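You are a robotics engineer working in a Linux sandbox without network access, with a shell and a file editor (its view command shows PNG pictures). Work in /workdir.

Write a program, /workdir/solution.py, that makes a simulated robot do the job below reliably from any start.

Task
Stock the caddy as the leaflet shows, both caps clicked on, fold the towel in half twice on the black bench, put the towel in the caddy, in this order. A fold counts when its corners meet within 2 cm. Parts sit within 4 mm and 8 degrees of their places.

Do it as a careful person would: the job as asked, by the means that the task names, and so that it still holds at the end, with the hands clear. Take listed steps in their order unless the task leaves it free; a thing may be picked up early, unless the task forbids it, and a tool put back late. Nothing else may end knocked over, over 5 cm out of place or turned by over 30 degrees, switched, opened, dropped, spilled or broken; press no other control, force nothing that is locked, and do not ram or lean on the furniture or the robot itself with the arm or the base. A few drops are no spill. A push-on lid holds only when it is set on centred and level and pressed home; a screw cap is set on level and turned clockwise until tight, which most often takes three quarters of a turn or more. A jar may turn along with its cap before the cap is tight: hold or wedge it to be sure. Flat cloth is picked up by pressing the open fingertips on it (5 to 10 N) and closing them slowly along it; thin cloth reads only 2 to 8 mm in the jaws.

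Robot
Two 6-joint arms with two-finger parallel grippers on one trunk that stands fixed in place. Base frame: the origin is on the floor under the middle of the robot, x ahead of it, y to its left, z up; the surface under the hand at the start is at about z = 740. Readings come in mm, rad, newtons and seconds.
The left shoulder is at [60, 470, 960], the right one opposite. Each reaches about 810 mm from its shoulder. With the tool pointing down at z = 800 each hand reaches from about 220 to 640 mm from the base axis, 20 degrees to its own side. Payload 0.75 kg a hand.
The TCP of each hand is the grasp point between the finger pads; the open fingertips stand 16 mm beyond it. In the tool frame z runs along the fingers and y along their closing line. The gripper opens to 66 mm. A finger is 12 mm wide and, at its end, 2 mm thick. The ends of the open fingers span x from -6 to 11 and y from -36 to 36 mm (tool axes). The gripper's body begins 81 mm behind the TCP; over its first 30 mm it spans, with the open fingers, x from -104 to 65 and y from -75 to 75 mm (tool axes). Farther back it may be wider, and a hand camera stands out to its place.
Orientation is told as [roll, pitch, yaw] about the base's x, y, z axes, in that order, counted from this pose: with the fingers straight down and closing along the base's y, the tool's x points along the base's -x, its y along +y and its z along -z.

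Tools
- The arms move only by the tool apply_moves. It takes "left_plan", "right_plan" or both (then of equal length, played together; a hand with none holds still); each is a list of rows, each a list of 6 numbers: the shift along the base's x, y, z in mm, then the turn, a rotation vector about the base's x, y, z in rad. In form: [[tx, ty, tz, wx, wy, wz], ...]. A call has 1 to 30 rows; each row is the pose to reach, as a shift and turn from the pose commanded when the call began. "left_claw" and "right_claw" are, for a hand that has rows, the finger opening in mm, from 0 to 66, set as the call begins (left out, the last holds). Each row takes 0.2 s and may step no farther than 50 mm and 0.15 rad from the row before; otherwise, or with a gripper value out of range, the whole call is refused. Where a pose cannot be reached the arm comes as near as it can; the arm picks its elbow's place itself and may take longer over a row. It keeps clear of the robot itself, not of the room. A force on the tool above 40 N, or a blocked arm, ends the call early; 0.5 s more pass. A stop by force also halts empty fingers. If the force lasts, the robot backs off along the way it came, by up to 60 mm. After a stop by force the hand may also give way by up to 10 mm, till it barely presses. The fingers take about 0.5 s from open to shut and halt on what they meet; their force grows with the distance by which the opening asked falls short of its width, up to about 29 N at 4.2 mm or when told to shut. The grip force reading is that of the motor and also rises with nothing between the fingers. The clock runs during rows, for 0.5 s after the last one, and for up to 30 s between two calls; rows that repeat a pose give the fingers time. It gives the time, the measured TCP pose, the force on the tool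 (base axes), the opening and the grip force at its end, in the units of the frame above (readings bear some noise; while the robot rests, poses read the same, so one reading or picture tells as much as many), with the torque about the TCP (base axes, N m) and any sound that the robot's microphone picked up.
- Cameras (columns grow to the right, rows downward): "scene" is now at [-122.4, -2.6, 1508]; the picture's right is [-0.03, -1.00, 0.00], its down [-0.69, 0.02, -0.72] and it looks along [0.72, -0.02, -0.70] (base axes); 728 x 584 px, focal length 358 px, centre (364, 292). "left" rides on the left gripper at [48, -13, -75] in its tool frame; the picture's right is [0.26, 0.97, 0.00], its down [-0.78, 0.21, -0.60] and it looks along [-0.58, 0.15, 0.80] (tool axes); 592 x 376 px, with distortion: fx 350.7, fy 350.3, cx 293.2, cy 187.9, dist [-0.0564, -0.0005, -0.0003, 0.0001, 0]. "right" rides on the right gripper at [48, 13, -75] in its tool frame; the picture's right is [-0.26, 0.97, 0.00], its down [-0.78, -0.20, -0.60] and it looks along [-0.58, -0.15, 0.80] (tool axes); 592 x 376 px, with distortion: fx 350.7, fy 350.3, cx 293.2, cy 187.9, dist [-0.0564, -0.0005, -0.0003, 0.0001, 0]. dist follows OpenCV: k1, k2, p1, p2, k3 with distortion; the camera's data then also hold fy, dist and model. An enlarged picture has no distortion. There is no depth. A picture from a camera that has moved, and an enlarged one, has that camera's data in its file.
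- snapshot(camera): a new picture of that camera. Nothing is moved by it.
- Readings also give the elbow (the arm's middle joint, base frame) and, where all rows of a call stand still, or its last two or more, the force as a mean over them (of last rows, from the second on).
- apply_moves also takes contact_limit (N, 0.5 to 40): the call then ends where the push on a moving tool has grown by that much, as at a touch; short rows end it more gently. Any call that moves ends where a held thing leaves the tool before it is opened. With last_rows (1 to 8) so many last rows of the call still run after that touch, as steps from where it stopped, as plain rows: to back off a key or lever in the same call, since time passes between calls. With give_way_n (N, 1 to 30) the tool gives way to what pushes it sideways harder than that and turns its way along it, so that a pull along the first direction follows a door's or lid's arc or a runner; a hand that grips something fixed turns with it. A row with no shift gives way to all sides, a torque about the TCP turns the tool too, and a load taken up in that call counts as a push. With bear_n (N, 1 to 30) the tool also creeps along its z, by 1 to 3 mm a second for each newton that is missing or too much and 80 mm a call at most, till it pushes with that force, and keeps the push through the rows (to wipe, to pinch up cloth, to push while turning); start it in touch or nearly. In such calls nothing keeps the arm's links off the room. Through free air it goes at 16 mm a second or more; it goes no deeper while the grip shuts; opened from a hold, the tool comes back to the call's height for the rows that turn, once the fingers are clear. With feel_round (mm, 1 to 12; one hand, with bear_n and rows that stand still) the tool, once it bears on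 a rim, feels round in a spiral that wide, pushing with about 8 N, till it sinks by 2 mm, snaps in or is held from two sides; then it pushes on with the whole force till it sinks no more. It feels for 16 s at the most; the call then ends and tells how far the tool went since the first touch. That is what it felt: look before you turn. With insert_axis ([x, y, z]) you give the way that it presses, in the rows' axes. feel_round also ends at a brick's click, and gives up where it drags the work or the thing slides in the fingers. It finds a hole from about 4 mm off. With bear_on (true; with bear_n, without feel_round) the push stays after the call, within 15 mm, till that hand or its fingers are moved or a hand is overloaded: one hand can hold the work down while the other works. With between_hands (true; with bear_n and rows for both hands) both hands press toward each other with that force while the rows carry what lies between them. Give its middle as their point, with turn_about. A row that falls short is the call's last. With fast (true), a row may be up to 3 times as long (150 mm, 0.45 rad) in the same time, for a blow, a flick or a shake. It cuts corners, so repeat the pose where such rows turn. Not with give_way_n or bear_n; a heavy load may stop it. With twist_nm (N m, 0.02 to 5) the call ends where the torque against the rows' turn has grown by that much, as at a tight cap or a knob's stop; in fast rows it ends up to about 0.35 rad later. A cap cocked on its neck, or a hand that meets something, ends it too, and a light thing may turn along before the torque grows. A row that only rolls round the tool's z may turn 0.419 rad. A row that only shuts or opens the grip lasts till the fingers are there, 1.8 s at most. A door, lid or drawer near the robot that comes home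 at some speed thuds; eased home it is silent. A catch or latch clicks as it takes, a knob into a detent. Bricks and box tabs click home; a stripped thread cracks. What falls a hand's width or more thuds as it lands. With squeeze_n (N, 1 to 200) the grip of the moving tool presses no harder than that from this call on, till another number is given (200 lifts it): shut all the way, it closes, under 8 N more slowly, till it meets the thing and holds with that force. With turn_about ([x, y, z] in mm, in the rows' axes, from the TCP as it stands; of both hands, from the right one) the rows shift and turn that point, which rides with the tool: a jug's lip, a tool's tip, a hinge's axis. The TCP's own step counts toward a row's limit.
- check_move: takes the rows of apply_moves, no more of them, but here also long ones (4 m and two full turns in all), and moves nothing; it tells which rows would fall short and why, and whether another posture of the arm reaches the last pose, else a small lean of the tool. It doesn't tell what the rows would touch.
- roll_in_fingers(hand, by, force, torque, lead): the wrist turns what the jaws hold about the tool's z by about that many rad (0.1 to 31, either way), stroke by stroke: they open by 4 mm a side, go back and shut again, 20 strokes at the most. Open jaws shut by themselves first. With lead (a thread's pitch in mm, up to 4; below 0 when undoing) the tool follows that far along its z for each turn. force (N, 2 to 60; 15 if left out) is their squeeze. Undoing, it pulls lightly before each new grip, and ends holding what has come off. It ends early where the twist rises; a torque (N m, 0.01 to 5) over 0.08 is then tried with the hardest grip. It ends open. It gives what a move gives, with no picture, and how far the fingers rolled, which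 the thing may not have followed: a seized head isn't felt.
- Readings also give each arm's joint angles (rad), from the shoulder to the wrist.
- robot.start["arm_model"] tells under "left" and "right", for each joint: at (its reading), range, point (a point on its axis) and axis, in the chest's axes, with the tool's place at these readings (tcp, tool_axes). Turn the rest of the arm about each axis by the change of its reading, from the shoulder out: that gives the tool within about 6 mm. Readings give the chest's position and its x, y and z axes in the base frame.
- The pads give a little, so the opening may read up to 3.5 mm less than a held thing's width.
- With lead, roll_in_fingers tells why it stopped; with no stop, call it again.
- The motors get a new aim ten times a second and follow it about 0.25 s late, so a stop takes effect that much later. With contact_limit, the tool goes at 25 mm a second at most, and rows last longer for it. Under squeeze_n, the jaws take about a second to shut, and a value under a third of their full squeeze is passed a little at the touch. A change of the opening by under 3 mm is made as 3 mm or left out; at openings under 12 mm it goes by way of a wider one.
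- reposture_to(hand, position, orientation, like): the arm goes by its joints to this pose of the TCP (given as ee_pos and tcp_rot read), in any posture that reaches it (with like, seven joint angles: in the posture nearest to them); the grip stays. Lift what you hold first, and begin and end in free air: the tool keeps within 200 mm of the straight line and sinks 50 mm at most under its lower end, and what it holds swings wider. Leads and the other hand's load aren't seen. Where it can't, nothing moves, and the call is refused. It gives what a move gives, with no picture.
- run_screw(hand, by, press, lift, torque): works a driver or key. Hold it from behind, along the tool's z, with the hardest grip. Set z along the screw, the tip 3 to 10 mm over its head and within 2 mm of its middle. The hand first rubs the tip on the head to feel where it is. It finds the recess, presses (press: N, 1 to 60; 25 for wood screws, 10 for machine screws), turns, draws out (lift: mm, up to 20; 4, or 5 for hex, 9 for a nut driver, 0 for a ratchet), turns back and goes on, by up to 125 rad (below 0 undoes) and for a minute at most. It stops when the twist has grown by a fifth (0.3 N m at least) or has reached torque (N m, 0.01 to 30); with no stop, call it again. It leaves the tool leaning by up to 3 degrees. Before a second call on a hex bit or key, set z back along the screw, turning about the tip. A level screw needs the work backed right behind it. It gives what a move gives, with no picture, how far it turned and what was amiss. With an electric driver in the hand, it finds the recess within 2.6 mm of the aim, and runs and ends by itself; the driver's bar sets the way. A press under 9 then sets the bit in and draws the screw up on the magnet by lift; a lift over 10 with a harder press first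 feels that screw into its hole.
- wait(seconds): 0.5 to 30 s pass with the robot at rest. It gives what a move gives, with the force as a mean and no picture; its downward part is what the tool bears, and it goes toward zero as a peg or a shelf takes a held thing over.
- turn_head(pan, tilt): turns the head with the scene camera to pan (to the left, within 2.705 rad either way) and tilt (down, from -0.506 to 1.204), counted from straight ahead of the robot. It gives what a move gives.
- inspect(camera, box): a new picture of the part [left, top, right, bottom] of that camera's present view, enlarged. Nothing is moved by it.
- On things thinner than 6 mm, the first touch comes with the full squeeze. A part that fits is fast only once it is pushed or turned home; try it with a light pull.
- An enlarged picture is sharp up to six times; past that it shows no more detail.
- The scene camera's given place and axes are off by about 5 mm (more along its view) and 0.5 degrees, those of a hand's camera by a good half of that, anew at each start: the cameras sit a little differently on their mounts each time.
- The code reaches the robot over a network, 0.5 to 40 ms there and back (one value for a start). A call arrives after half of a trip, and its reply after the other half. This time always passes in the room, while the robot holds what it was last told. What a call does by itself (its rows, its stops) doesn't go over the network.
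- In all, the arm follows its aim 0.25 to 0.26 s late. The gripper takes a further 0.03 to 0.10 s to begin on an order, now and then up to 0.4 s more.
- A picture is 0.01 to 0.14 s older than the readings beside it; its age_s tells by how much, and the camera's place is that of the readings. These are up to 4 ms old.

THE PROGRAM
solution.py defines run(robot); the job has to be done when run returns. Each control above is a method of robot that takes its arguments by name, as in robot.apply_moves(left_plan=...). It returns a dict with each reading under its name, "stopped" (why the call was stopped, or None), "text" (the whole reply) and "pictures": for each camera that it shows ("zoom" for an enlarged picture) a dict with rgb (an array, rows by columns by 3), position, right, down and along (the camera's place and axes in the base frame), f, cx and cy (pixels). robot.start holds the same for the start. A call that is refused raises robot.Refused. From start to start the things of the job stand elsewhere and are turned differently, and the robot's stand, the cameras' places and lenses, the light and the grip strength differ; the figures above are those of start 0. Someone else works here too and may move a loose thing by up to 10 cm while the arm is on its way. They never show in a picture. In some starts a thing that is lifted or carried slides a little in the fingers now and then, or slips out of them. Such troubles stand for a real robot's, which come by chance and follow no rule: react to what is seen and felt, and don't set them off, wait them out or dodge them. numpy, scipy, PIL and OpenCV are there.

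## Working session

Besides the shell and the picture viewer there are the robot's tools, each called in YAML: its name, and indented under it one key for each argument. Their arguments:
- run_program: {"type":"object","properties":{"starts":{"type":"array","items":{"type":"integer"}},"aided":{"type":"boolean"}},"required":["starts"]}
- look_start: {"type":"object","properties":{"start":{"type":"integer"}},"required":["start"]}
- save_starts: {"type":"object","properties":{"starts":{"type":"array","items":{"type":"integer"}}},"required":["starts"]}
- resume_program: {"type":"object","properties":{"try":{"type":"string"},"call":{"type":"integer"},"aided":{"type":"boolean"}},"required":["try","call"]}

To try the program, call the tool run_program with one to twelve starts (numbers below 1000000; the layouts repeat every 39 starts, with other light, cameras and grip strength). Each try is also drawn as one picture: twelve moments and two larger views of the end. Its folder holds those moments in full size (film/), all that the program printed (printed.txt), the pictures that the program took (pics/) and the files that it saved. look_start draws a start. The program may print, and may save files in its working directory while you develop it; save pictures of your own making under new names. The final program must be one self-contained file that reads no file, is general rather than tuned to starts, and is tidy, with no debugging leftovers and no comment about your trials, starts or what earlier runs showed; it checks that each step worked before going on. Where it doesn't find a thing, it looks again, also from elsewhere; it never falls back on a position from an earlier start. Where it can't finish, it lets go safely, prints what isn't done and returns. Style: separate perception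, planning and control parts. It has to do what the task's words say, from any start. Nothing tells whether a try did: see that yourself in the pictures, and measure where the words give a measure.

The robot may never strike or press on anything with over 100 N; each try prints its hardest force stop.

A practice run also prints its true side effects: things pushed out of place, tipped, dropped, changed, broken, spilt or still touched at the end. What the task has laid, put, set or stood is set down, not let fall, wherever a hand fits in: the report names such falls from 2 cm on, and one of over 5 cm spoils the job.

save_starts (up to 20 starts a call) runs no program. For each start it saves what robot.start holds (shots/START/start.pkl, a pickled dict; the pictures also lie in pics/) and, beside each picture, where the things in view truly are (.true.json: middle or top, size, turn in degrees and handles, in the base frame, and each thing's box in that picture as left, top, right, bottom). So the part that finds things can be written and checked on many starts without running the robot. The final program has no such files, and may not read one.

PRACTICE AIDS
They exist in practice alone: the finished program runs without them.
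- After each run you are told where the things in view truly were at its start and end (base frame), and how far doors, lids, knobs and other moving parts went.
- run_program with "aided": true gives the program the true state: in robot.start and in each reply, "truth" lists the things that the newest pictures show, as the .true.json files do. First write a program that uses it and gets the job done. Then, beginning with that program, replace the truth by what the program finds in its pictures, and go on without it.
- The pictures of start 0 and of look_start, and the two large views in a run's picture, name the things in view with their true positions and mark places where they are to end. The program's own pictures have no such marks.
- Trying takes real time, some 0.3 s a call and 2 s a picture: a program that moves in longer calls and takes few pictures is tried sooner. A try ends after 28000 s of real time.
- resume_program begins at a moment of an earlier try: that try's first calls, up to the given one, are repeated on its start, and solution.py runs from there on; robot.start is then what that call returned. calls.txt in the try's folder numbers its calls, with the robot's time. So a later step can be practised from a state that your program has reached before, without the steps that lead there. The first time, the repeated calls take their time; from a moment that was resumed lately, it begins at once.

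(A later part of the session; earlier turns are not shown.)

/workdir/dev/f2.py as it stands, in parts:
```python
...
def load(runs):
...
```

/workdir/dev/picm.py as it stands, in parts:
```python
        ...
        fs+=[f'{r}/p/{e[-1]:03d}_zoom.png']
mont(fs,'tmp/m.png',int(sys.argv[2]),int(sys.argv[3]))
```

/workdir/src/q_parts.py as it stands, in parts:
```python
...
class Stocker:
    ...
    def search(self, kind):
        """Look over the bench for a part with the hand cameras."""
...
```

```bash
cd /workdir && sed -n 1090,1500p solution.py
```

```text
    def guess_aim(self, pushing=0.0):
        """Reckon the commanded pose anew, after the robot changed it by itself."""
        position = self.pose()[0]
        joints = self.joints() - self.chain.trailing(position)[0]
        position, rotation, _ = self.chain.forward(joints)
        self.aim, self.aim_known = (position - pushing * UP, rotation), False

    def aims_for(self, poses, push=1.0):
        """Commands that bring the tool through these poses despite sag and, by the share push, friction."""
        joints = self.joints()
        sag, band = self.chain.trailing(self.pose()[0])
        lag = joints - self.chain.inverse(*self.aim, joints)
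        drag = np.clip((sag - lag) / band, -1, 1)
        rest = lag - (sag - band * drag)
        aims = []
        for position, rotation in poses:
            target = self.chain.inverse(position, rotation, joints)
            drag = np.clip(drag + (target - joints) / 0.003, -1, 1)
            if self.aim_known:
                rest = rest * np.exp(-np.abs(target - joints) / 0.05)
            sag, band = self.chain.trailing(position)
            aims.append(self.chain.forward(target - (sag - push * band * drag) - rest)[:2])
            joints = target
        return aims


class Rig:
    """The robot's controls, in absolute poses."""

    def __init__(self, robot):
        self.robot, self.readings = robot, robot.start
        self.arms = {side: Arm(self, side) for side in SIDES}
        self.left, self.right = self.arms["left"], self.arms["right"]
        for arm in self.arms.values():
            arm.guess_aim()

    def call(self, control, **arguments):
        reply = getattr(self.robot, control)(**arguments)
        if "left_ee_pos" in reply:
            self.readings = reply
        return reply

    def anchor(self, arm, unflip=False):
        """Make the commanded pose known again, and turn a flipped wrist back if told to. The hand must be in free air."""
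        joints = list(arm.read("joint angles"))
        if unflip and joints[5] < 0:
            joints[4:] = 0.0, -joints[5], joints[0]
        elif arm.aim_known:
            return
        position, rotation = arm.aim
        angles = Rotation.from_matrix(rotation @ TOOL_DOWN).as_euler("xyz")
        try:
            reply = self.call("reposture_to", hand=arm.side, position=position.tolist(),
                              orientation=angles.tolist(), like=joints)
            arm.aim_known = not reply["stopped"]
        except self.robot.Refused:
            pass

    def can_reach(self, arm, poses):
        rows = [np.r_[position - arm.aim[0], turn_of(rotation @ arm.aim[1].T)].tolist() for position, rotation in poses]
        reply = self.call("check_move", **{f"{arm.side}_plan": rows})
        return "fall short" not in reply["text"]

    def send(self, aims, **options):
        """Play commanded poses, a list for each arm, in calls of 30 rows at the most."""
        count = len(next(iter(aims.values())))
        for first in range(0, count, 30):
            plans = {}
            for arm, poses in aims.items():
                plans[f"{arm.side}_plan"] = [
                    np.r_[position - arm.aim[0], turn_of(rotation @ arm.aim[1].T)].tolist()
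                    for position, rotation in poses[first:first + 30]]
            reply = self.call("apply_moves", **plans, **options)
            for arm, poses in aims.items():
                arm.aim = poses[min(first + 30, count) - 1]
                if reply["stopped"]:
                    arm.aim, arm.aim_known = arm.pose(), False
                elif "bear_n" in options or f"{arm.side} hand out of reach" in reply["text"]:
                    arm.guess_aim(options.get("bear_n", 0.0))
            if reply["stopped"] or not all(arm.aim is poses[min(first + 30, count) - 1] for arm, poses in aims.items()):
                break
        return reply

    def follow(self, paths, speed=150.0, **options):
        """Move one or both tools through waypoints, starting and ending gently."""
        routes = {arm: [arm.pose()] + list(path) for arm, path in paths.items()}
        lengths = np.max([[max(norm(b[0] - a[0]), 270 * norm(turn_of(b[1] @ a[1].T)), 1e-3)
                           for a, b in zip(route, route[1:])] for route in routes.values()], axis=0)
        marks = np.r_[0, np.cumsum(lengths)]
        stations, done = [], 0.0
        while done < marks[-1]:
            done = min(marks[-1], done + min(0.2 * speed, 8 + done, 4 + 0.5 * (marks[-1] - done)))
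            stations.append(done)
        aims = {}
        for arm, route in routes.items():
            poses = []
            for station in stations:
                i = min(np.searchsorted(marks, station) - 1, len(lengths) - 1)
                share, (p, r), (q, s) = (station - marks[i]) / lengths[i], route[i], route[i + 1]
                poses.append((p + share * (q - p), turn(share * turn_of(s @ r.T)) @ r))
            aims[arm] = arm.aims_for(poses)
        return self.send(split_long_steps(aims), **options)

    def travel(self, paths, speed=240.0, **options):
        """Follow waypoints through free air."""
        reply = self.follow(paths, speed, **options)
        if reply["stopped"]:
            raise Failure(f"a move was cut short ({reply['stopped']})")

    def move(self, arm, position, rotation=None, **options):
        rotation = arm.pose()[1] if rotation is None else rotation
        return self.follow({arm: [(position, rotation)]}, **options)

    def settle(self, targets, within=1.5, tries=4):
        """Nudge the tools till their readings are at the targets; tells the error left."""
        for attempt in range(tries + 1):
            errors = {arm: max(norm(p - arm.pose()[0]), 100 * norm(turn_of(r @ arm.pose()[1].T)))
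                      for arm, (p, r) in targets.items()}
            astray = {arm: [targets[arm]] for arm in targets if errors[arm] > within}
            if not astray or attempt == tries:
                break
            self.travel(astray)
        return max(errors.values())

    def sink(self, arm, height, rotation):
        """Lower the TCP straight down to a height, in steps that cannot overshoot it."""
        position = arm.pose()[0]
        self.travel({arm: [(at_height(position, min(position[2], height + 7)), rotation)]}, 80)
        for _ in range(3):
            short = arm.pose()[0][2] - height
            if short > 2:
                self.send({arm: [(arm.aim[0] - min(short - 1, 8) * UP, arm.aim[1])]})

    def relax(self, arm):
        """Take the push off the joints, so that the tool creeps no farther."""
        self.send(split_long_steps({arm: arm.aims_for([arm.pose()], push=0.0)}))

    def stay(self, arms, rows=1, **options):
        return self.send({arm: [arm.aim] * rows for arm in arms}, **options)

    def claw(self, arms, opening, rows=1, **options):
        return self.stay(arms, rows, **{f"{arm.side}_claw": float(opening) for arm in arms}, **options)


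def split_long_steps(aims):
    """Put in rows wherever a step between commanded poses is too long for one row."""
    result = {arm: [] for arm in aims}
    last = {arm: arm.aim for arm in aims}
    for row in zip(*aims.values()):
        steps = {arm: (p - last[arm][0], turn_of(r @ last[arm][1].T)) for arm, (p, r) in zip(aims, row)}
        count = 1 + int(max(max(norm(shift) / 48, norm(w) / 0.14) for shift, w in steps.values()))
        for arm, (shift, w) in steps.items():
            p, r = last[arm]
            result[arm] += [(p + shift * k / count, turn(w * k / count) @ r) for k in range(1, count + 1)]
            last[arm] = result[arm][-1]
    return result


DOWN = [0.0, 0.0, -1.0]
PARK = vec(340, 480, 1030)
PADS = vec(2, 0, 9)
HAND_SLACK = (0.04, 8, 6)

# Where the left hand looks out for a lost part: x, y and its turn from straight outward. The right one mirrors them.
LOOKOUTS = [(270, 500, -1.7), (270, 420, 0), (260, 270, 2.35), (290, 190, 0), (470, 420, 0), (450, 170, 0), (600, 330, 0)]


class Held:
    """A part in the jaws: its kind, its pose in the tool frame, and how much too high the arm read it."""

    def __init__(self, kind, pose, bias):
        self.kind, self.pose, self.bias = kind, pose, bias
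        self.first_axis = pose.axes[:, 2]

    @property
    def pivot(self):
        """How far the part has turned in the jaws since it was gripped."""
        return norm(self.pose.axes[:, 2] - self.first_axis)

    def tcp(self, foot, rotation):
        return foot - rotation @ self.pose.origin

    def upright(self, rotation):
        """These tool axes, tilted so that the part stands upright."""
        return turn_between(rotation @ self.pose.axes[:, 2], UP) @ rotation


class Hands:
    """Taking parts up and setting them down, guided by the hand cameras."""

    def __init__(self, rig, eyes):
        self.rig, self.eyes = rig, eyes

    def rise(self, arm, level):
        """Waypoints that lift the fingertips to a level, if they are below it."""
        position, rotation = arm.pose()
        short = level - (position + fingertip(rotation))[2]
        if short <= 0:
            return []
        position = position + short * UP
        slack = max(0.0, arm.chain.stretch(position, rotation) - 0.96) * arm.chain.length
        return [(position - slack * along(arm.chain.outward(position)), rotation)]

    def park(self, *arms):
        paths = {arm: self.rise(arm, BENCH + 125) + [(PARK * [1, SIDES[arm.side], 1], TOOL_DOWN)] for arm in arms}
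        for arm, path in paths.items():
            if norm(arm.pose()[0] - path[-1][0]) > 25:
                self.rig.travel({arm: path})
            self.rig.anchor(arm, unflip=True)

    def go_over(self, arm, position, rotation, level, **options):
        """Go to a pose from above, the fingertips at this level or higher on the way."""
        over = at_height(position, max(position[2], level - fingertip(rotation)[2]))
        self.rig.travel({arm: self.rise(arm, level) + [(over, rotation), (position, rotation)]}, **options)

    def choose(self, arm, grasps, foot):
        """The first grasp that the robot can take up without meeting itself."""
        for grasp in grasps[:12]:
            poses = [(grasp.tcp(foot, rise), grasp.rotation) for rise in (grasp.hover, 0)]
            if foot[0] > STAND_FRONT + 130 or self.rig.can_reach(arm, poses):
                return grasp
        raise Failure("there is no clear way to grip it")

    def look(self, arm, part):
        """The hand camera's view; for a part on the bare bench, without the towel, which may hide some of it."""
        view = self.eyes.hand(arm)
        if part.on_bench:
            hide_towel(view)
        return view

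    def sight(self, view, part, guess, spans):
        """The foot of a part near a guess, or None. A standing part's seeming tilt is the hand's, and is taken out."""
        sighting = fit_part(view, part.kind, Pose(guess, part.rest), spans, HAND_SLACK)
        pivot = sighting.pose(part.kind.tips * UP) if part.fallen else view.tool(PADS)
        return sighting.aligned(part.rest[:, 2], pivot) if sighting.sure else None

    def find_below(self, arm, part, foot):
        """The foot of the part nearest to where it is expected."""
        view = self.look(arm, part)
        leeway = 3 + 18 * (1 - view.tool.axes[2, 2] ** 2)
        guesses = [foot] + [other.foot for other in find_parts(view, part.kind, lambda point: foot[2])]
        for guess in sorted(guesses, key=lambda guess: norm(guess - foot)):
            found = self.sight(view, part, guess, (24, 24, leeway + 1))
            if found is not None and norm(found - foot) < 130:
                return at_height(found, foot[2] + np.clip(found[2] - foot[2], -leeway, leeway))
        raise NotThere(f"the {part.kind.name} is not where it was")

    def reach_for(self, arm, part, plan, level):
        """Bring the open hand to rest just over a part, following it if it is moved."""
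        kind, seen, foot = part.kind, part.foot, arm.offset(part.foot)
        for _ in range(5):
            planned = foot
            grasp = self.choose(arm, plan(seen, foot), foot)
            self.go_over(arm, grasp.tcp(foot, grasp.hover), grasp.rotation, level, **{f"{arm.side}_claw": grasp.opening})
            foot = self.find_below(arm, part, foot)
            for _ in range(6):
                if norm(foot - planned) > 32 or grasp.stretch(arm.chain, foot) > FULL_STRETCH + 0.002:
                    break
                self.rig.travel({arm: [(grasp.tcp(foot, grasp.near), grasp.rotation)]}, 120)
                self.rig.settle({arm: (grasp.tcp(foot, grasp.near), grasp.rotation)}, 2.5, 2)
                before, foot = foot, self.find_below(arm, part, foot)
                if norm((foot - before)[:2]) < 3.5:
                    return grasp, foot
            if norm(foot - planned) > 32:
                seen = seen + (foot - planned) * [1, 1, 0]
        raise Failure(f"the {kind.name} does not keep still")

    def grip(self, arm, part, plan, level):
        """Shut the fingers on a part; plan(foot as seen, foot as read) gives the grasps to choose from."""
        kind = part.kind
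        grasp, foot = self.reach_for(arm, part, plan, level)
        for _ in range(3):
            self.rig.travel({arm: [(grasp.tcp(foot), grasp.rotation)]}, 80)
            self.rig.settle({arm: (grasp.tcp(foot), grasp.rotation)}, 2.0, 1)
            self.rig.relax(arm)
            foot = self.sight(self.look(arm, part), part, foot, (20, 20, 4))
            if foot is None or norm(grasp.tcp(foot) - arm.pose()[0]) > 14:
                raise Failure(f"the {kind.name} moved away from the fingers")
            miss = grasp.tcp(foot) - arm.pose()[0]
            if norm(miss[:2]) < 3 and abs(miss[2]) < 2:
                break
        if abs(grasp.lean) < 0.35 and part.by_scene and not part.fallen:
            arm.offset.learn(part.foot, foot)
        self.rig.claw([arm], 0, squeeze_n=200)
        if not -9 < arm.opening - kind.width < 4:
            self.rig.claw([arm], grasp.opening)
            raise Failure(f"the fingers did not close on the {kind.name}")
        in_hand = Pose(*arm.pose()).inverse() @ Pose(foot, part.rest)
        arm.held = Held(kind, in_hand.shifted([0, -in_hand(kind.tips * UP)[1], 0]), foot[2] - part.foot[2])
        return grasp

    def check_hold(self, arm, view):
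        """See how the part now sits in the jaws."""
        held = arm.held
        if arm.opening < held.kind.width - 12:
            raise Failure(f"the {held.kind.name} slipped from the fingers")
        for pivot in (0.0, 0.3, -0.3, 0.6, -0.6):
            guess = view.tool @ held.pose.turned(turn([0, pivot, 0]), PADS)
            sighting = fit_part(view, held.kind, guess, (8, 2, 10), (0.06, 4, 4))
            if sighting.sure:
                held.pose = view.tool.inverse() @ sighting.pose
                break
        return view.tool @ held.pose

    def carry(self, arm, goal, rotation, obstacles):
        """Lift the held part and carry it, as low as may be, to over a goal."""
        held, tool = arm.held, Pose(*arm.pose())
        foot = tool(held.pose.origin)
        level = plan_carry(held.kind, (foot, tool), (goal, Pose(held.tcp(goal, rotation), rotation)), obstacles)
        self.rig.travel({arm: [(held.tcp(at_height(foot, level), tool.axes), tool.axes),
                               (held.tcp(at_height(goal, level), rotation), rotation)]}, 180)

    def set_down(self, arm, spot, rotation):
        """Stand the held part on the spot below, without pressing on it, and let go; gives where it stands."""
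        held = arm.held
        self.check_hold(arm, self.eyes.hand(arm))
        if (Pose(*arm.pose()) @ held.pose).tilt > 0.12:
            rotation = held.upright(rotation)
        level = spot[2] + held.bias + np.median([1.0] + arm.sinking)
        height = held.tcp(at_height(spot, level + held.kind.gap), rotation)[2]
        self.rig.sink(arm, max(height, level + 4 - fingertip(rotation)[2]), rotation)
        self.rig.relax(arm)
        return self.let_go(arm)

    def let_go(self, arm, skew=np.eye(3)):
        """Open the fingers, centre them about the part and draw them off it; gives where it stands."""
        held, arm.held = arm.held, None
        kind = held.kind
        position, rotation = arm.pose()
        guess = Pose(position + skew @ rotation @ held.pose.origin)
        self.rig.claw([arm], min(66, kind.width + 16))
        view = self.eyes.hand(arm, skew)
        sighting = fit_part(view, kind, guess, (8, 8, 6), HAND_SLACK)
        foot = sighting.foot if sighting.sure else guess.origin
        position = view.tool.origin + view.tool.axes[:, 1] * view.tool.inverse()(foot + kind.tips * UP)[1]
        back = rotation[:, 2] / rotation[2, 2] * 0.5 + UP * 0.5
        clear = foot[2] + kind.solid.height + 12 - (position + fingertip(rotation))[2]
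        self.rig.travel({arm: [(position + 2 * UP, rotation), (position + max(clear, 15) * back, rotation)]}, 80)
        self.rig.anchor(arm)
        return foot if sighting.sure else None


class Stocker:
    """Fills the caddy's seats."""

    def __init__(self, rig, eyes, hands):
        self.rig, self.eyes, self.hands = rig, eyes, hands
        self.filled, self.tried, self.clicked = [], set(), set()
        self.caddy = self.towel = self.arm = self.helper = None
        self.parts, self.candidates, self.patches = [], {}, {}
        self.skew = self.mistaken = None
        self.caddy_read = self.caddy_then = None

    # ---- looking over the bench

    def bench_view(self):
        return self.eyes.scene(vec(STAND_FRONT, -600, BENCH), vec(860, 600, BENCH + 60))

    def find_caddy(self, view):
        """The caddy's pose as the scene camera sees it."""
        guesses = guess_caddy(view)
        if guesses:
            close = self.eyes.around(guesses[0](38 * along(0)), 190, 100)
            guesses += [self.caddy] * (self.caddy is not None)
            best = max((fit_caddy(close, self.filled, guess, THICK_PEG / 4, 24, (0.002, 0.06, 10, 0.1))
                        for guess in guesses), key=lambda sighting: sighting.quality, default=None)
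            if best and best.quality > 0.5:
                return best.pose
        raise Failure("the caddy is not to be seen")

    def ground(self, point):
        """The height that a part at this point stands on; None where no part can be."""
        x, y, _ = self.caddy.inverse()(point)
        if min(arm.chain.least_lean(point) for arm in self.rig.arms.values()) > 1.15 or point[0] < STAND_FRONT:
            return None
        if abs(x) < TRAY_HALF[0] and abs(y) < TRAY_HALF[1]:
            return BENCH + TRAY_FLOOR
        if 0 < x < 200 and abs(y) < 108:
            return BENCH + RIM
        if x > 270 and abs(y) < 300:
            return None
        return self.towel.top if self.towel.depth(point, bridged=True) > 9 else BENCH

    def hide_filled(self, view, caddy):
        for seat in self.filled:
            hide_part(view, seat.kind, Pose(caddy(seat.foot)))

    def survey(self):
        """Find the caddy, the towel and the loose parts."""
        self.hands.park(*self.rig.arms.values())
        view = self.bench_view()
        self.towel, self.caddy = Towel(view), self.find_caddy(view)
        self.arm, self.helper = sorted(self.rig.arms.values(), key=lambda arm: norm(arm.chain.shoulder - self.caddy.origin))
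        self.hide_filled(view, self.caddy)
        wanted = [seat.kind for seat in LEAFLET if seat not in self.filled]
        self.candidates = {kind: find_parts(view, kind, self.ground) for kind in set(wanted)}
        self.patches = {kind: patches(view, kind) for kind in set(wanted)}
        self.parts = [part for kind, found in self.candidates.items() for part in found[:wanted.count(kind)]]

    def pick_out(self, kind):
        """The part of this kind to take next, seen from close; and that view."""
        likely = sorted((part for part in self.parts if part.kind is kind), key=lambda part: self.arm.chain.least_lean(part.foot))
        for rough in likely + [other for other in self.candidates[kind][:5] if other not in likely]:
            view = self.eyes.around(rough.foot, 85)
            part = self.standing(view, rough)
            mistaken = self.mistaken if self.mistaken and norm(self.mistaken.middle - rough.middle) < 30 else None
            if mistaken and not mistaken.fallen:
                part = self.lying(view, kind, rough.middle, 0.38, propped=True) or part
            elif not mistaken and part.share < 0.8 and kind.tall:
                part = self.lying(view, kind, rough.middle, max(part.quality + 0.15, 0.38)) or part
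            if part.sure or part.quality > 0.35:
```

```bash
cd /workdir && sed -n 1500,1860p solution.py; echo .....; cat src/s_job.py
```

```text
            if part.sure or part.quality > 0.35:
                self.parts = [other for other in self.parts if other is not rough]
                return part, view
        for middle in [middle for middle in self.patches[kind] if self.ground(middle) is not None][:5]:
            view = self.eyes.around(at_height(middle, BENCH), 85)
            part = self.lying(view, kind, middle, 0.38, propped=True)
            if part:
                self.parts = [other for other in self.parts if other.kind is not kind]
                return part, view
        part = self.search(kind)
        return part, self.eyes.around(part.foot, 85)

    def standing(self, view, rough):
        """The part that stands near a rough sighting; it may be propped on the towel's edge, or partly under it."""
        kind, depth = rough.kind, self.towel.depth
        part = fit_part(view, kind, rough.pose, (10, 10, 0), (0.01, 8, 0.1))
        at_edge = -30 < depth(part.foot) < 25
        if part.share < 0.8:
            loose = fit_part(view, kind, part.pose, (10, 10, 0), (0.1, 8, 10))
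            if loose.share > 0.85 and not loose.fallen:
                propped = at_edge and depth(part.foot + 100 * loose.pose.axes[:, 2]) < depth(part.foot) - 6
                level = BENCH + 3.5 if propped else part.foot[2]
                waist = view.at_level(view.project(loose.pose(kind.tips * UP)), level + kind.tips)
                loose.pose, loose.by_scene = Pose(at_height(waist, level)), not propped
                return loose
        if at_edge and not part.sure:
            bare = copy.deepcopy(view)
            hide_towel(bare)
            return fit_part(bare, kind, rough.pose, (10, 10, 0), (0.01, 8, 0.1))
        return part

    def lying(self, view, kind, middle, quality, propped=False):
        """A part near this point that lies on its side, leans in the well or is propped on something, if seen that well."""
        level, solid = self.ground(middle) or BENCH, kind.solid
        rests = [(tilt, level + solid.radius * np.sin(tilt) + solid.height / 2 * np.cos(tilt))
                 for tilt in [np.pi / 2] + [0.35, 0.55, 0.8, 1.05, 1.3] * propped]
        if kind is BRUSH:
            rests.append((1.8, level + 20))
            rests += [(tilt, BENCH + 46) for tilt in (0.4, 0.6, 0.8) if norm(middle - self.caddy(WELL)) < 45]
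        part = fit_fallen(view, kind, middle, rests)
        return part if part.contrast > 0.6 and part.quality > quality else None

    def search(self, kind):
        """Look over the bench for a part with the hand cameras."""
        for arm in (self.helper, self.arm):
            for x, y, swing in LOOKOUTS:
                position = vec(x, y * SIDES[arm.side], BENCH + 230)
                yaw = arm.chain.outward(position) + swing * SIDES[arm.side]
                rotation = tool_axes(yaw, max(0.0, arm.chain.least_lean(position)))
                self.hands.go_over(arm, position, rotation, BENCH + 200, **{f"{arm.side}_claw": 66.0})
                view = self.eyes.hand(arm)
                self.hide_filled(view, self.caddy_by_arm())
                for part in find_parts(view, kind, self.ground):
                    if part.quality > 0.5:
                        self.hands.park(arm)
                        part.pose, part.by_scene = part.pose.shifted(part.foot - arm.offset(part.foot)), False
                        return part
            self.hands.park(arm)
        raise Failure(f"the {kind.name} is not to be seen")

    def obstacles(self):
        obstacles = Obstacles()
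        obstacles.add_caddy(self.caddy)
        for part in self.parts:
            obstacles.add_part(part.kind, part.foot)
        return obstacles

    def planner(self, arm, kind, onward, towel, shifts=(0.0,)):
        def plan(seen, foot):
            obstacles = self.obstacles()
            if seen[2] < towel.top - 3:
                obstacles.add_towel(towel, seen)
            return plan_grasps(arm.chain, kind, foot, obstacles.shift(foot - seen), onward, shifts)
        return plan

    # ---- bringing a part within reach

    def is_covered(self, part, view):
        """Whether the towel's edge lies on a part."""
        if not part.on_bench or part.kind.tall or self.towel.depth(part.foot) < -45:
            return False
        top = part.foot + edge_ring(part.kind.solid.height * UP, part.kind.solid.radius - 4, 36)[:, :3]
        return view.sample(towel_tint(view), view.project(top)[:, None]).sum() > 1.5

    def uncover(self, part, view):
        """Draw a part out from under the towel's edge."""
        arm = min(self.rig.arms.values(), key=lambda arm: arm.chain.least_lean(part.foot))
        edge = Towel(view, base=part.foot[2] + part.kind.solid.height)
        plan = self.planner(arm, part.kind, lambda lean: 0.0, edge, (0, -7, 7, -12, 12, -16, 16, -20, 20))
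        obstacles, solid = self.obstacles(), part.kind.solid
        ways = [along(angle) for angle in np.radians(np.arange(0, 360, 15))]
        way = max(ways, key=lambda way: min(-self.towel.depth(part.foot + 55 * way) - solid.radius,
                                            obstacles.clearance(part_points(part.kind, part.foot + 55 * way))))
        free = min(ways, key=lambda way: edge.depth(part.foot + solid.radius * way))
        grasp, foot = self.hands.reach_for(arm, part, plan, BENCH + 76)
        over = foot + (7 if solid.core else 10) * free + (solid.height + 10) * UP - fingertip(grasp.rotation)
        down = over - (20 if solid.core else 14) * UP
        self.rig.travel({arm: [(over + 8 * UP, grasp.rotation)]}, 60, **{f"{arm.side}_claw": 0.0})
        self.rig.settle({arm: (over, grasp.rotation)})
        self.rig.travel({arm: [(down, grasp.rotation), (down + (55 + solid.core / 2) * way, grasp.rotation)]}, 40)
        self.hands.park(arm)

    def pass_on(self, part):
        """The far hand stands the part on the towel, where the other one can take it."""
        arm = self.helper
        onward = Relay(arm, self.arm, self.towel, self.obstacles()).cost
        grasp = self.hands.grip(arm, part, self.planner(arm, part.kind, onward, self.towel), BENCH + 76)
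        relay = Relay(arm, self.arm, self.towel, self.obstacles())
        spot = relay.spot(grasp.lean)
        goal = at_height(arm.offset(spot), spot[2])
        rotation = tool_axes(arm.chain.outward(goal), grasp.lean)
        self.hands.carry(arm, goal, rotation, self.obstacles())
        expected = goal[2] + arm.held.bias
        stood = self.hands.set_down(arm, goal, rotation)
        self.hands.park(arm)
        if stood is None:
            return
        arm.sinking.append(stood[2] - expected)
        if abs(grasp.lean) < 0.35:
            seen = fit_part(self.eyes.around(spot, 85), part.kind, Pose(spot), (24, 24, 0), (0.01, 8, 0.1))
            if seen.sure:
                arm.offset.learn(seen.foot, stood)

    def stand_up(self, part):
        """Take a fallen part across its axis, turn it upright and stand it on the towel."""
        kind, obstacles, options = part.kind, self.obstacles(), []
        for arm in self.rig.arms.values():
            relay = Relay(arm, self.arm, self.towel, obstacles)
            places = plan_standing(arm, kind, relay.handy(), obstacles)
            for end in [part] + [part.reversed()] * bool(kind.solid.core):
                grasps = plan_side_grasps(arm.chain, kind, end.pose, obstacles, places)
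                options += [(grasp.cost, arm, end, places) for grasp in grasps[:1]]
        if not options:
            raise Failure(f"the fallen {kind.name} is out of reach")
        _, arm, part, places = min(options, key=lambda option: option[0])

        def plan(seen, foot):
            return plan_side_grasps(arm.chain, kind, Pose(foot, part.rest), self.obstacles().shift(foot - seen), places)

        spot, rotation = places[self.hands.grip(arm, part, plan, BENCH + 125).lean]
        goal = at_height(arm.offset(spot), spot[2])
        self.rig.travel({arm: [(arm.pose()[0] + 25 * UP, arm.pose()[1])]}, 100)
        self.hands.carry(arm, goal, rotation, obstacles)
        self.hands.set_down(arm, goal, rotation)
        self.hands.park(arm)

    # ---- putting a part on its seat

    def inspect(self):
        """Look at the caddy with the empty hand, to learn how that hand is turned and where it reads the caddy."""
        arm = self.arm
        guess = self.caddy_by_arm()
        for back, height in ((70, 148), (45, 175), (100, 165)):
            position = guess(at_height(THICK_PEG - [back, 0, 0], height))
            rotation = tool_axes(arm.chain.outward(position), max(0.1, arm.chain.least_lean(position)))
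            self.hands.go_over(arm, position, rotation, BENCH + 125, **{f"{arm.side}_claw": 66.0})
            view = self.eyes.hand(arm)
            sighting = refit_caddy(view, self.filled, guess)
            if sighting.share > 0.72:
                break
        else:
            raise Failure("the hand camera does not make out the caddy")
        self.skew = turn(heading(self.caddy.axes[:, 0]) * UP) @ sighting.pose.axes.T
        self.caddy_read, self.caddy_then = sighting.pose.turned(self.skew, view.tool.origin), self.caddy
        arm.offset.learn(self.caddy.origin, self.caddy_read.origin)
        self.hands.park(arm)

    def track_caddy(self):
        """Follow the caddy with the scene camera, past the hand."""
        view = self.eyes.around(self.caddy(38 * along(0)), 230, 100)
        for span in (12, 110):
            sighting = fit_caddy(view, self.filled, self.caddy, THICK_PEG / 4, span, (0.002, 0.05, 10, 0.1))
            if sighting.share > 0.52 and sighting.contrast > 0.75:
                self.caddy = sighting.pose
                return
        self.caddy = self.find_caddy(self.bench_view())

    def caddy_by_arm(self):
        """The caddy's pose in the stocking arm's readings."""
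        if self.caddy_read is None:
            return Pose(self.arm.offset(self.caddy.origin), self.caddy.axes)
        shift = self.caddy(THICK_PEG) - self.caddy_then(THICK_PEG)
        swing = wrap(heading(self.caddy.axes[:, 0]) - heading(self.caddy_then.axes[:, 0]))
        if norm(shift[:2]) < 2 and abs(swing) < 0.015:
            return self.caddy_read
        return self.caddy_read.turned(turn(swing * UP), self.caddy_read(THICK_PEG)).shifted(shift * [1, 1, 0])

    def aim_at(self, seat, caddy, height, rotation):
        """The pose, as the arm reads it, that holds the part upright at this height over its seat."""
        rotation = self.arm.held.upright(rotation)
        return self.arm.held.tcp(caddy(at_height(seat.aim(rotation), height)), rotation), self.skew.T @ rotation

    def rise_over(self, seat, caddy, rotation):
        """Lift the held part straight up, till it is clear of its seat."""
        position, axes = self.arm.pose()
        height = self.aim_at(seat, caddy, seat.top + 16, rotation)[0][2]
        self.rig.travel({self.arm: [(at_height(position, height), axes)]}, 60)
        self.rig.anchor(self.arm)

    def caddy_below(self, view, seat, guess):
        """The caddy's pose in the hand camera's view. Far from its known place, it has to show well."""
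        known, pivot = self.caddy_by_arm(), at_height(seat.foot, seat.top)
        wide, close = (fit_caddy(view, self.filled, start, pivot, span, (0.004, 0.02, 4, 1.5))
                       for start, span in ((guess, 8), (known, 0)))
        for sighting in (wide, close):
            near = norm((sighting.pose(pivot) - known(pivot))[:2]) < 5
            clear = sighting.share * sighting.seen > 85 or sighting.contrast > close.contrast + 0.1
            if sighting.share > 0.53 and (near or clear):
                return sighting.pose
        self.track_caddy()
        return self.caddy_by_arm()

    def line_up(self, seat, rotation):
        """Bring the held part over its seat by the hand camera; gives the caddy's pose."""
        arm, caddy = self.arm, self.caddy_by_arm()
        for attempt in range(4):
            target = self.aim_at(seat, caddy, seat.top + 7, rotation)
            self.rig.travel({arm: [target]}, 100)
            self.rig.settle({arm: target}, 1.0, 3)
            view = self.eyes.hand(arm, self.skew)
            part = self.hands.check_hold(arm, view)
            hide_part(view, seat.kind, part)
            caddy = self.caddy_below(view, seat, caddy)
            miss = caddy.inverse()(part.origin) - seat.aim(arm.held.upright(rotation))
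            if norm(miss[:2]) > 12:
                self.rise_over(seat, caddy, rotation)
            elif norm(miss[:2]) < 1.3 and part.tilt < 0.04:
                break
        return caddy

    def held_pose(self):
        return self.hands.check_hold(self.arm, self.eyes.hand(self.arm, self.skew))

    def lower(self, seat, caddy, rotation):
        """Slide the part down onto its seat, feeling for the way where it catches; tells whether it got there."""
        arm = self.arm
        for height in sorted({max(seat.foot[2] - 1, seat.top - depth) for depth in (9, 17, 99)}, reverse=True):
            position, axes = self.aim_at(seat, caddy, height, rotation)
            if position[2] > arm.pose()[0][2]:
                continue
            self.rig.move(arm, position, axes, speed=50)
            lag = arm.pose()[0] - position
            if lag[2] > 5.5:
                before = arm.pose()[0]
                self.rig.stay([arm], 4, bear_n=8, insert_axis=DOWN, feel_round=5)
                if before[2] - arm.pose()[0][2] < 1.5 or self.held_pose().tilt > 0.12:
                    return False
                caddy = caddy.shifted((arm.pose()[0] - position) * [1, 1, 0])
        part = self.held_pose()
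        return part.tilt < 0.12 and caddy.inverse()(part.origin)[2] < seat.foot[2] + 9

    def click_on(self, seat, caddy, rotation):
        """Set a cap on its stud, feeling for it where it catches, and press it home; tells whether it clicked.

        The cap comes down in stages from higher up, so that the joints' friction has turned before it meets the stud.
        """
        arm = self.arm
        for height in (14, 7, 2, -5):
            position, axes = self.aim_at(seat, caddy, seat.top + height, rotation)
            said = self.rig.move(arm, position, axes, speed=40)["text"]
        if arm.pose()[0][2] > position[2] + 2.2 and self.held_pose().tilt < 0.09:
            said = self.rig.stay([arm], 4, bear_n=8, insert_axis=DOWN, feel_round=3)["text"]
        for force in (16, 24):
            off = arm.pose()[0] - position
            if "snap" not in said and -9 < off[2] < 2.5 and norm(off[:2]) < 6:
                said = self.rig.stay([arm], 4, bear_n=force, insert_axis=DOWN, feel_round=2)["text"]
        if "snap" in said:
            self.clicked.add(seat)
        return seat in self.clicked

    def press_home(self, seat):
        """Press a cap that lies on its stud with the shut fingers."""
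        arm = self.arm
        top = self.caddy_by_arm()(seat.foot + CAP.solid.height * UP)
        rotation = tool_axes(arm.chain.outward(top), max(0.0, arm.chain.least_lean(top + 30 * UP)))
        over = top - fingertip(rotation) + 10 * UP
        self.hands.go_over(arm, over, rotation, BENCH + 135, **{f"{arm.side}_claw": 0.0})
        self.rig.settle({arm: (over, rotation)})
        self.rig.stay([arm], 12, bear_n=22, insert_axis=DOWN)
        self.hands.park(arm)

    def put_in(self, seat, part):
        arm = self.arm
        clear = seat.top + max(16.0, 0.8 * seat.kind.slide)
        place = self.caddy(at_height(seat.foot, clear))
        least = max(arm.chain.least_lean(place), arm.chain.least_lean(self.caddy(seat.foot) + 15 * UP)) + 0.06
        plan = self.planner(arm, seat.kind, lambda lean: 0.0 if lean >= least else np.inf, self.towel)
        grasp = self.hands.grip(arm, part, plan, BENCH + (76 if part.foot[1] * SIDES[arm.side] < 150 else 125))
        rotation = tool_axes(arm.chain.outward(place), grasp.lean)
        before = self.caddy_by_arm()(at_height(seat.foot - [85, 0, 0], RIM))
        self.hands.carry(arm, before, rotation, self.obstacles())
        self.hands.check_hold(arm, self.eyes.hand(arm))
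        self.track_caddy()
        before = self.caddy_by_arm()(at_height(seat.foot - [70, 0, 0], clear))
        self.rig.travel({arm: [(arm.held.tcp(before, rotation), rotation),
                               self.aim_at(seat, self.caddy_by_arm(), clear, rotation)]}, 150)
        self.tried.add(seat)
        for _ in range(4):
            if (self.click_on if seat.kind is CAP else self.lower)(seat, self.line_up(seat, rotation), rotation):
                break
            self.rise_over(seat, self.caddy_by_arm(), rotation)
            self.held_pose()
            if arm.held.pivot > 0.3:
                raise Failure(f"the {seat.kind.name} has turned in the fingers")
            self.track_caddy()
        else:
            raise Failure(f"the {seat.kind.name} does not go on")
        self.hands.let_go(arm, self.skew)

    def is_seated(self, seat):
        foot = self.caddy(seat.foot)
        sighting = fit_part(self.eyes.around(foot, 70, 80), seat.kind, Pose(foot), (2, 2, 10), (0.03, 1.5, 4))
        miss = sighting.foot - foot
        return sighting.quality > 0.2 and norm(miss[:2]) < 6 and abs(miss[2]) < 6

    def put_aside(self, arm):
        """Stand a part that is still held where it can be taken again."""
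        if arm.held is None or arm.opening < arm.held.kind.width - 12:
            arm.held = None
            return
        lean = float(np.arccos(-arm.pose()[1][2, 2]))
        spot = Relay(arm, self.arm, self.towel, self.obstacles()).spot(lean)
        self.caddy_read = None
        goal = at_height(arm.offset(spot), spot[2])
        rotation = tool_axes(arm.chain.outward(goal), lean)
        self.hands.carry(arm, goal, rotation, self.obstacles())
        self.hands.set_down(arm, goal, rotation)

    def advance(self, seat):
        """One step toward filling a seat."""
        self.survey()
        if self.caddy_read is None:
            self.inspect()
        if seat in self.tried and self.is_seated(seat):
            if seat.kind is CAP and seat not in self.clicked:
                self.press_home(seat)
                self.clicked.add(seat)
            else:
                self.filled.append(seat)
            return
        self.clicked.discard(seat)
        part, view = self.pick_out(seat.kind)
        self.mistaken = None
        try:
            if part.fallen:
                self.stand_up(part)
            elif self.is_covered(part, view):
                self.uncover(part, view)
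            elif self.arm.chain.least_lean(part.foot + 10 * UP) > 0.55:
                self.pass_on(part)
            else:
                self.put_in(seat, part)
        except NotThere:
            self.mistaken = part
            raise


TOWEL_SIZES = [(410, 305), (410, 148), (210, 160)]
FIRST_CREASE = vec(370, 150, BENCH + 7)
RIDGE_INSET, END_INSET, STACK_ASIDE = 16.0, 67.0, -13.0
RIDGE_AHEAD = {"left": 1.5, "right": -2.5}
.....


class Job:
    """The whole task; each step is checked, and tried again where it went wrong."""

    def __init__(self, robot):
        self.troubles = (Failure, robot.Refused)
        self.rig = Rig(robot)
        self.eyes = Eyes(self.rig)
        self.hands = Hands(self.rig, self.eyes)
        self.stocker = Stocker(self.rig, self.eyes, self.hands)
        self.folder = Folder(self.rig, self.eyes, self.hands, self.stocker)

    def prepare(self):
        """Find the things, and show each hand camera its fingers against the bright towel."""
        for arm in self.rig.arms.values():
            self.rig.anchor(arm)
        self.stocker.survey()
        towel, caddy = self.stocker.towel, self.stocker.caddy
        bare = [spot for spot in towel.middle + grid(300, 400, 0, step=10.0)
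                if -120 < towel.depth(spot) < -25 and spot[0] > towel.middle[0] - 100 and caddy.inverse()(spot)[1] > 135]
        for arm in self.rig.arms.values():
            position = towel.middle + 90 * SIDES[arm.side] * towel.left - 60 * towel.ahead + 130 * UP
            lean = max(0.0, arm.chain.least_lean(position) + 0.1)
            self.rig.travel({arm: [(position, tool_axes(arm.chain.outward(position) / 2, lean))]})
            self.eyes.calibrate(arm, bare)
            self.hands.park(arm)
        self.folder.known = True

    def free_hands(self):
        """Set down whatever is held, and take the hands out of the way."""
        for arm in self.rig.arms.values():
            for step in (self.stocker.put_aside, self.folder.drop, self.hands.park):
                try:
                    step(arm)
                except self.troubles as trouble:
                    dev_log("RES FREE", str(trouble)[:70])  # dev
                    print(f"While freeing the {arm.side} hand: {trouble}")

    def keep_at(self, step, is_done, setbacks):
        """Repeat a step till its work is seen to be done; tells whether it is."""
        for _ in range(setbacks + 5):
            try:
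                step()
            except self.troubles as trouble:
                print(f"Setback: {trouble}")
                dev_log("RES FAIL", self.rig.calls, str(trouble)[:70]); dev_bench(self.rig)  # dev
                self.free_hands()
                setbacks -= 1
            if is_done() or setbacks < 0:
                break
        return is_done()

    def do(self):
        """Work through the task in its order; gives what is left undone."""
        stocker, folder = self.stocker, self.folder
        steps = [("finding the things", self.prepare, lambda: folder.known, 2)]
        steps += [(seat.name, lambda seat=seat: stocker.advance(seat), lambda seat=seat: seat in stocker.filled, 5) for seat in LEAFLET]
        steps += [("the towel's first fold", folder.advance, lambda: folder.folds >= 1, 3),
                  ("the towel's second fold", folder.advance, lambda: folder.folds >= 2, 3),
                  ("the towel in the caddy", folder.advance, lambda: folder.stowed, 3)]
        while steps and self.keep_at(*steps[0][1:]):
            dev_step(steps[0][0], self)  # dev
            steps.pop(0)
        self.free_hands()
        return [step[0] for step in steps]


def run(robot):
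    dev_variant()  # dev
    undone = Job(robot).do()
    dev_log("RES undone", len(undone))  # dev
    print("Not done: " + "; ".join(undone) + "." if undone else "The caddy is stocked and the folded towel lies in it.")
```

```bash
cd /workdir && ls runs/096_start3018 runs/096_start3018/film | head -30; ls runs/096_start3018/pics | head -8; python3 - <<'P'
import glob,re,collections
d=collections.defaultdict(list)
for r in glob.glob('runs/*_start*'):
    n,s=re.match(r'runs/(\d+)_start(\d+)',r).groups()
    if glob.glob(r+'/pics/*zoom*png') or glob.glob(r+'/pics/*zoom*jpg'): d[int(s)%39].append(r[5:])
print(len(d),sorted(set(range(39))-set(d)))
for n in ('067','080','084','096'):
    print(n,sorted(int(r.split('start')[1])%39 for r in glob.glob(f'runs/{n}_*')))
P
df -h /workdir | tail -1; cat shots/0/pics/*scene.true.json | head -c 1500
```

```text
runs/096_start3018:
calls.txt
film
film.png
pics
printed.txt
solution.py

runs/096_start3018/film:
00_0s.png
01_20s.png
02_48s.png
03_84s.png
04_109s.png
05_137s.png
06_173s.png
07_217s.png
08_269s.png
09_369s.png
10_457s.png
11_548s.png
000_left.json
000_left.png
000_right.json
000_right.png
000_scene.json
000_scene.png
001_scene.json
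001_scene.png
39 []
067 [25, 26, 27, 28, 29, 30, 31, 32, 33, 34, 35, 36]
080 [0, 1, 2, 3, 4, 5, 6, 7, 8, 9, 37, 38]
084 [1, 2, 3, 3, 6, 12, 18, 23, 26, 29, 32, 36]
096 [10, 11, 12, 13, 14, 15, 16, 17, 18, 19, 20, 21]
/dev/vda        252G   37G   45G  45% /
{"time_s": 0.0, "things": [{"name": "round brush", "centre": [511.0, 266.0, 768.0], "size": [44.0, 44.0, 56.0], "yaw": -21.0, "tilt": 0, "foot_top_z": [740.0, 796.0], "box": [251, 316, 269, 339]}, {"name": "red tape roll", "centre": [463.0, 371.0, 749.0], "size": [52.0, 52.0, 19.0], "yaw": 154.0, "tilt": 0, "foot_top_z": [740.0, 759.0], "box": [205, 336, 229, 357]}, {"name": "blue tape roll", "centre": [693.0, 206.0, 749.0], "size": [52.0, 52.0, 19.0], "yaw": 159.0, "tilt": 0, "foot_top_z": [740.0, 759.0], "box": [282, 277, 300, 293]}, {"name": "waste bag roll", "centre": [708.0, 277.0, 770.0], "size": [31.0, 31.0, 60.0], "yaw": 23.0, "tilt": 0, "foot_top_z": [740.0, 800.0], "box": [260, 267, 274, 288]}, {"name": "peg cap", "centre": [420.0, 268.0, 748.0], "size": [38.0, 38.0, 16.0], "yaw": 67.0, "tilt": 0, "foot_top_z": [740.0, 756.0], "box": [245, 352, 262, 367]}, {"name": "peg cap", "centre": [341.0, 217.0, 748.0], "size": [38.0, 38.0, 16.0], "yaw": -77.0, "tilt": 0, "foot_top_z": [740.0, 756.0], "box": [260, 378, 277, 395]}, {"name": "towel", "centre": [488.0, -34.0, 743.0], "corners": [[621.0, 173.0, 743.0], [324.0, 166.0, 743.0], [346.0, -235.0, 743.0], [643.0, -228.0, 743.0]], "top_z": 746.0, "own_corners": [[324.0, 166.0, 743.0], [346.0, -235.0, 743.0], [643.0, -228.0, 743.0], [621.0, 173.0, 743.0]], "lies_open": 1.0, "box": [289, 295, 455, 393]}, {"name": "black bench", "top": [614.0, -30.0, 740.0], "size": [638.0, 1210.0], "yaw": 0.0}, {"name": "caddy", "top": [460.
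```

```bash
cd /workdir && python3 - <<'P'
import glob,re,cv2,numpy as np
d={}
for r in sorted(glob.glob('runs/*_start*')):
    n,s=re.match(r'runs/(\d+)_start(\d+)',r).groups()
    f=sorted(glob.glob(r+'/film/11_*s.png'))
    if f and int(re.search(r'_(\d+)s',f[0].split('/')[-1])[1])>400: d[int(s)%39]=f[0]
print(len(d),sorted(set(range(39))-set(d)))
T=[]
for k in sorted(d):
    im=cv2.imread(d[k]); c=im[185:290,370:545]
    c=cv2.resize(c,None,fx=1.7,fy=1.7,interpolation=cv2.INTER_CUBIC); cv2.putText(c,str(k),(3,14),0,.5,(0,255,255),1); T.append(c)
while len(T)%6: T.append(0*T[0])
cv2.imwrite('tmp/m.png',np.vstack([np.hstack(T[i:i+6]) for i in range(0,len(T),6)]))
print(im.shape)
P
```

```text
39 []
(400, 640, 3)
```

View /workdir/tmp/m.png

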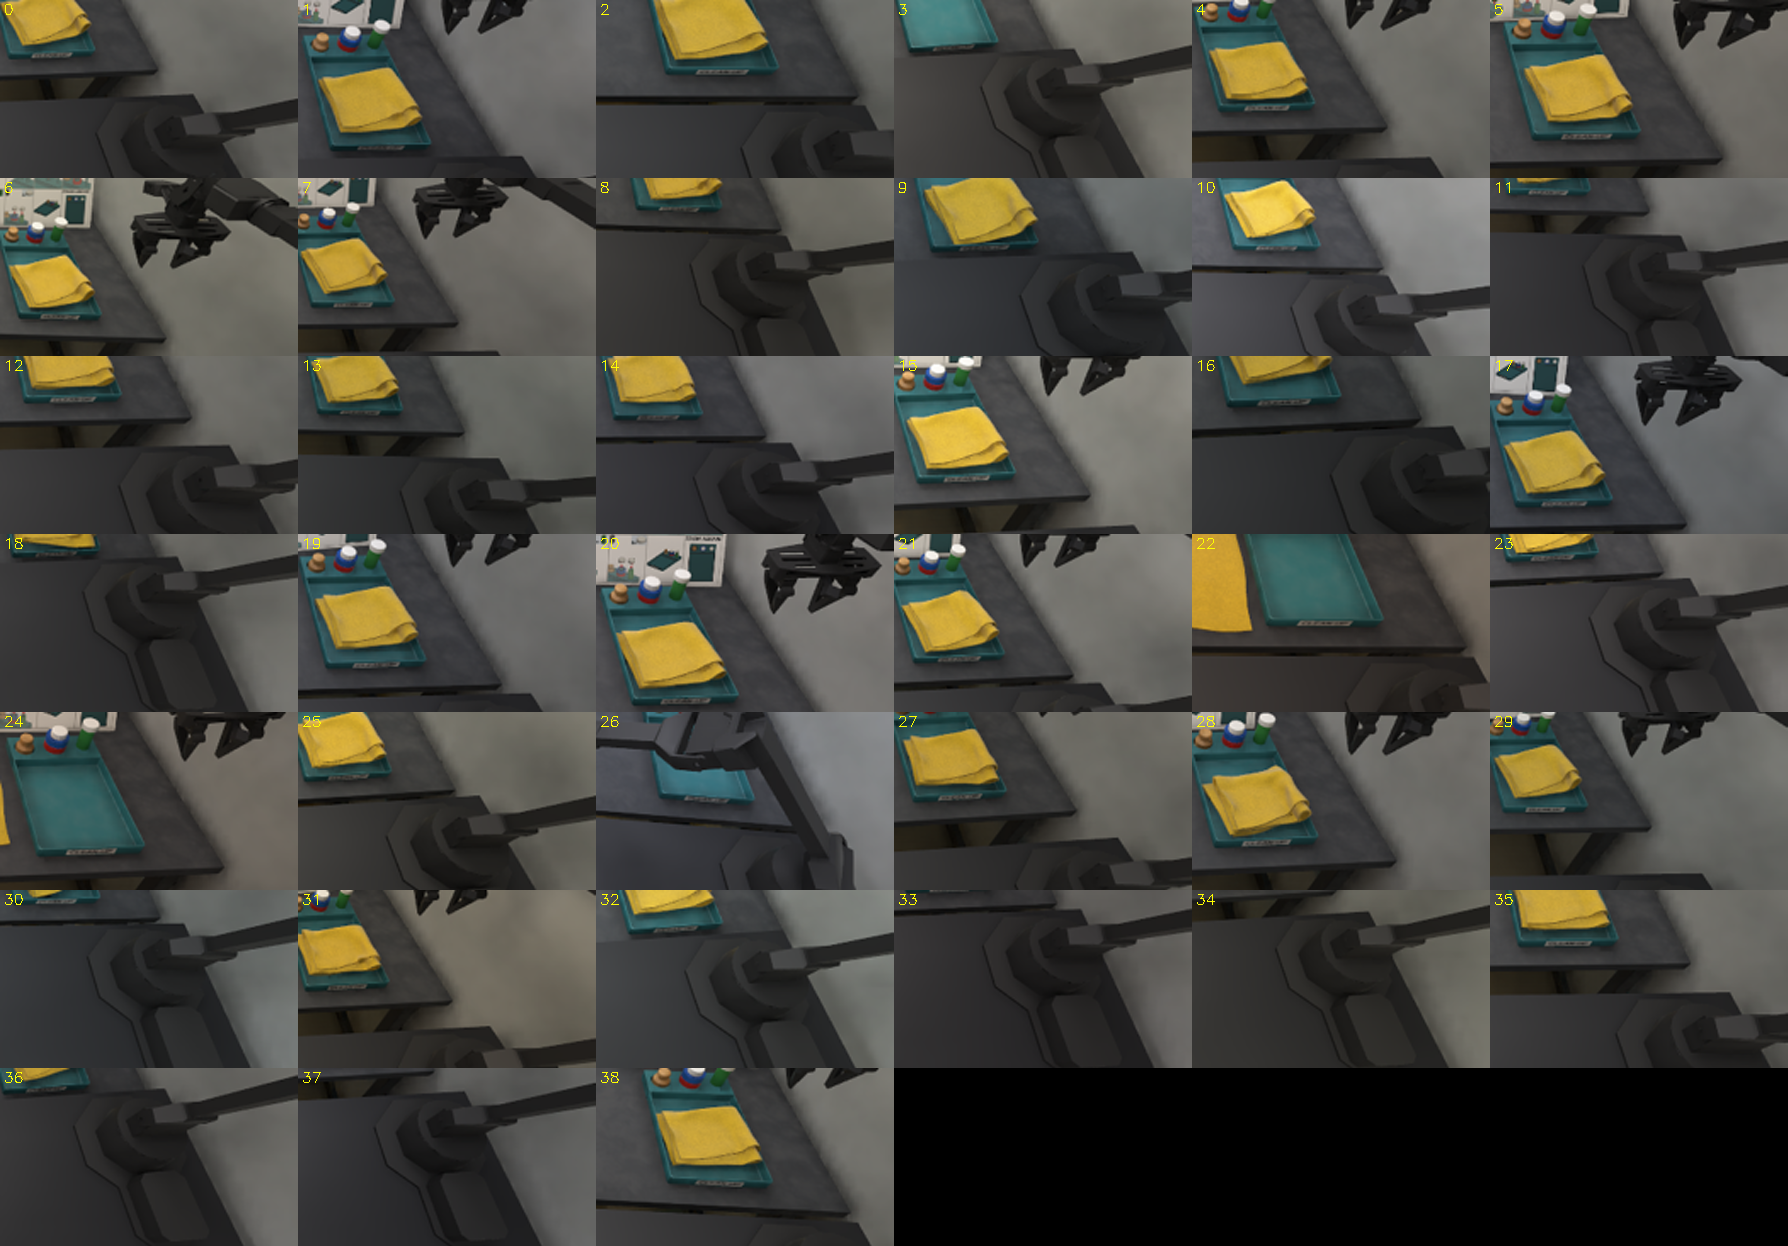

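```bash
cd /workdir && python3 - <<'P'
import glob,re,cv2,json,numpy as np
best={}
for r in sorted(glob.glob('runs/*_start*')):
    n,s=re.match(r'runs/(\d+)_start(\d+)',r).groups()
    if n not in('067','080','084','096','062','077','037','030'): continue
    k=int(s)%39
    T=json.load(open(f'shots/{k}/pics/000_scene.true.json'))['things']
    c=[t for t in T if t['name']=='caddy'][0]; top=c.get('top') or c['centre']
    for t in T:
        if t['name']=='caddy' and 'top' in t: top=t['top']
    L=np.array([top[0]+325,top[1]+45,873.])
    for f in sorted(glob.glob(r+'/pics/*_scene.json'))[1:2]:
        j=json.load(open(f)); best[k]=(f,j,L,r)
print(len(best),sorted(set(range(39))-set(best)))
T=[]
for k in sorted(best):
    f,j,L,r=best[k]
    R=np.array([j['right'],j['down'],j['along']]); l=R@(L-np.array(j['position'])); u=l[:2]/l[2]*j['f']+[j['cx'],j['cy']]
    im=cv2.imread(sorted(glob.glob(r+'/film/11_*s.png'))[0]); s=400/584; x=u[0]*s+(640-728*s)/2; y=u[1]*s
    c=cv2.getRectSubPix(im,(110,84),(float(x),float(y)))
    c=cv2.resize(c,None,fx=2.4,fy=2.4,interpolation=cv2.INTER_CUBIC); cv2.putText(c,str(k),(3,14),0,.5,(0,255,255),1); T.append(c)
while len(T)%7: T.append(0*T[0])
cv2.imwrite('tmp/m.png',np.vstack([np.hstack(T[i:i+7]) for i in range(0,len(T),7)]))
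P
```

```text
37 [22, 24]
```

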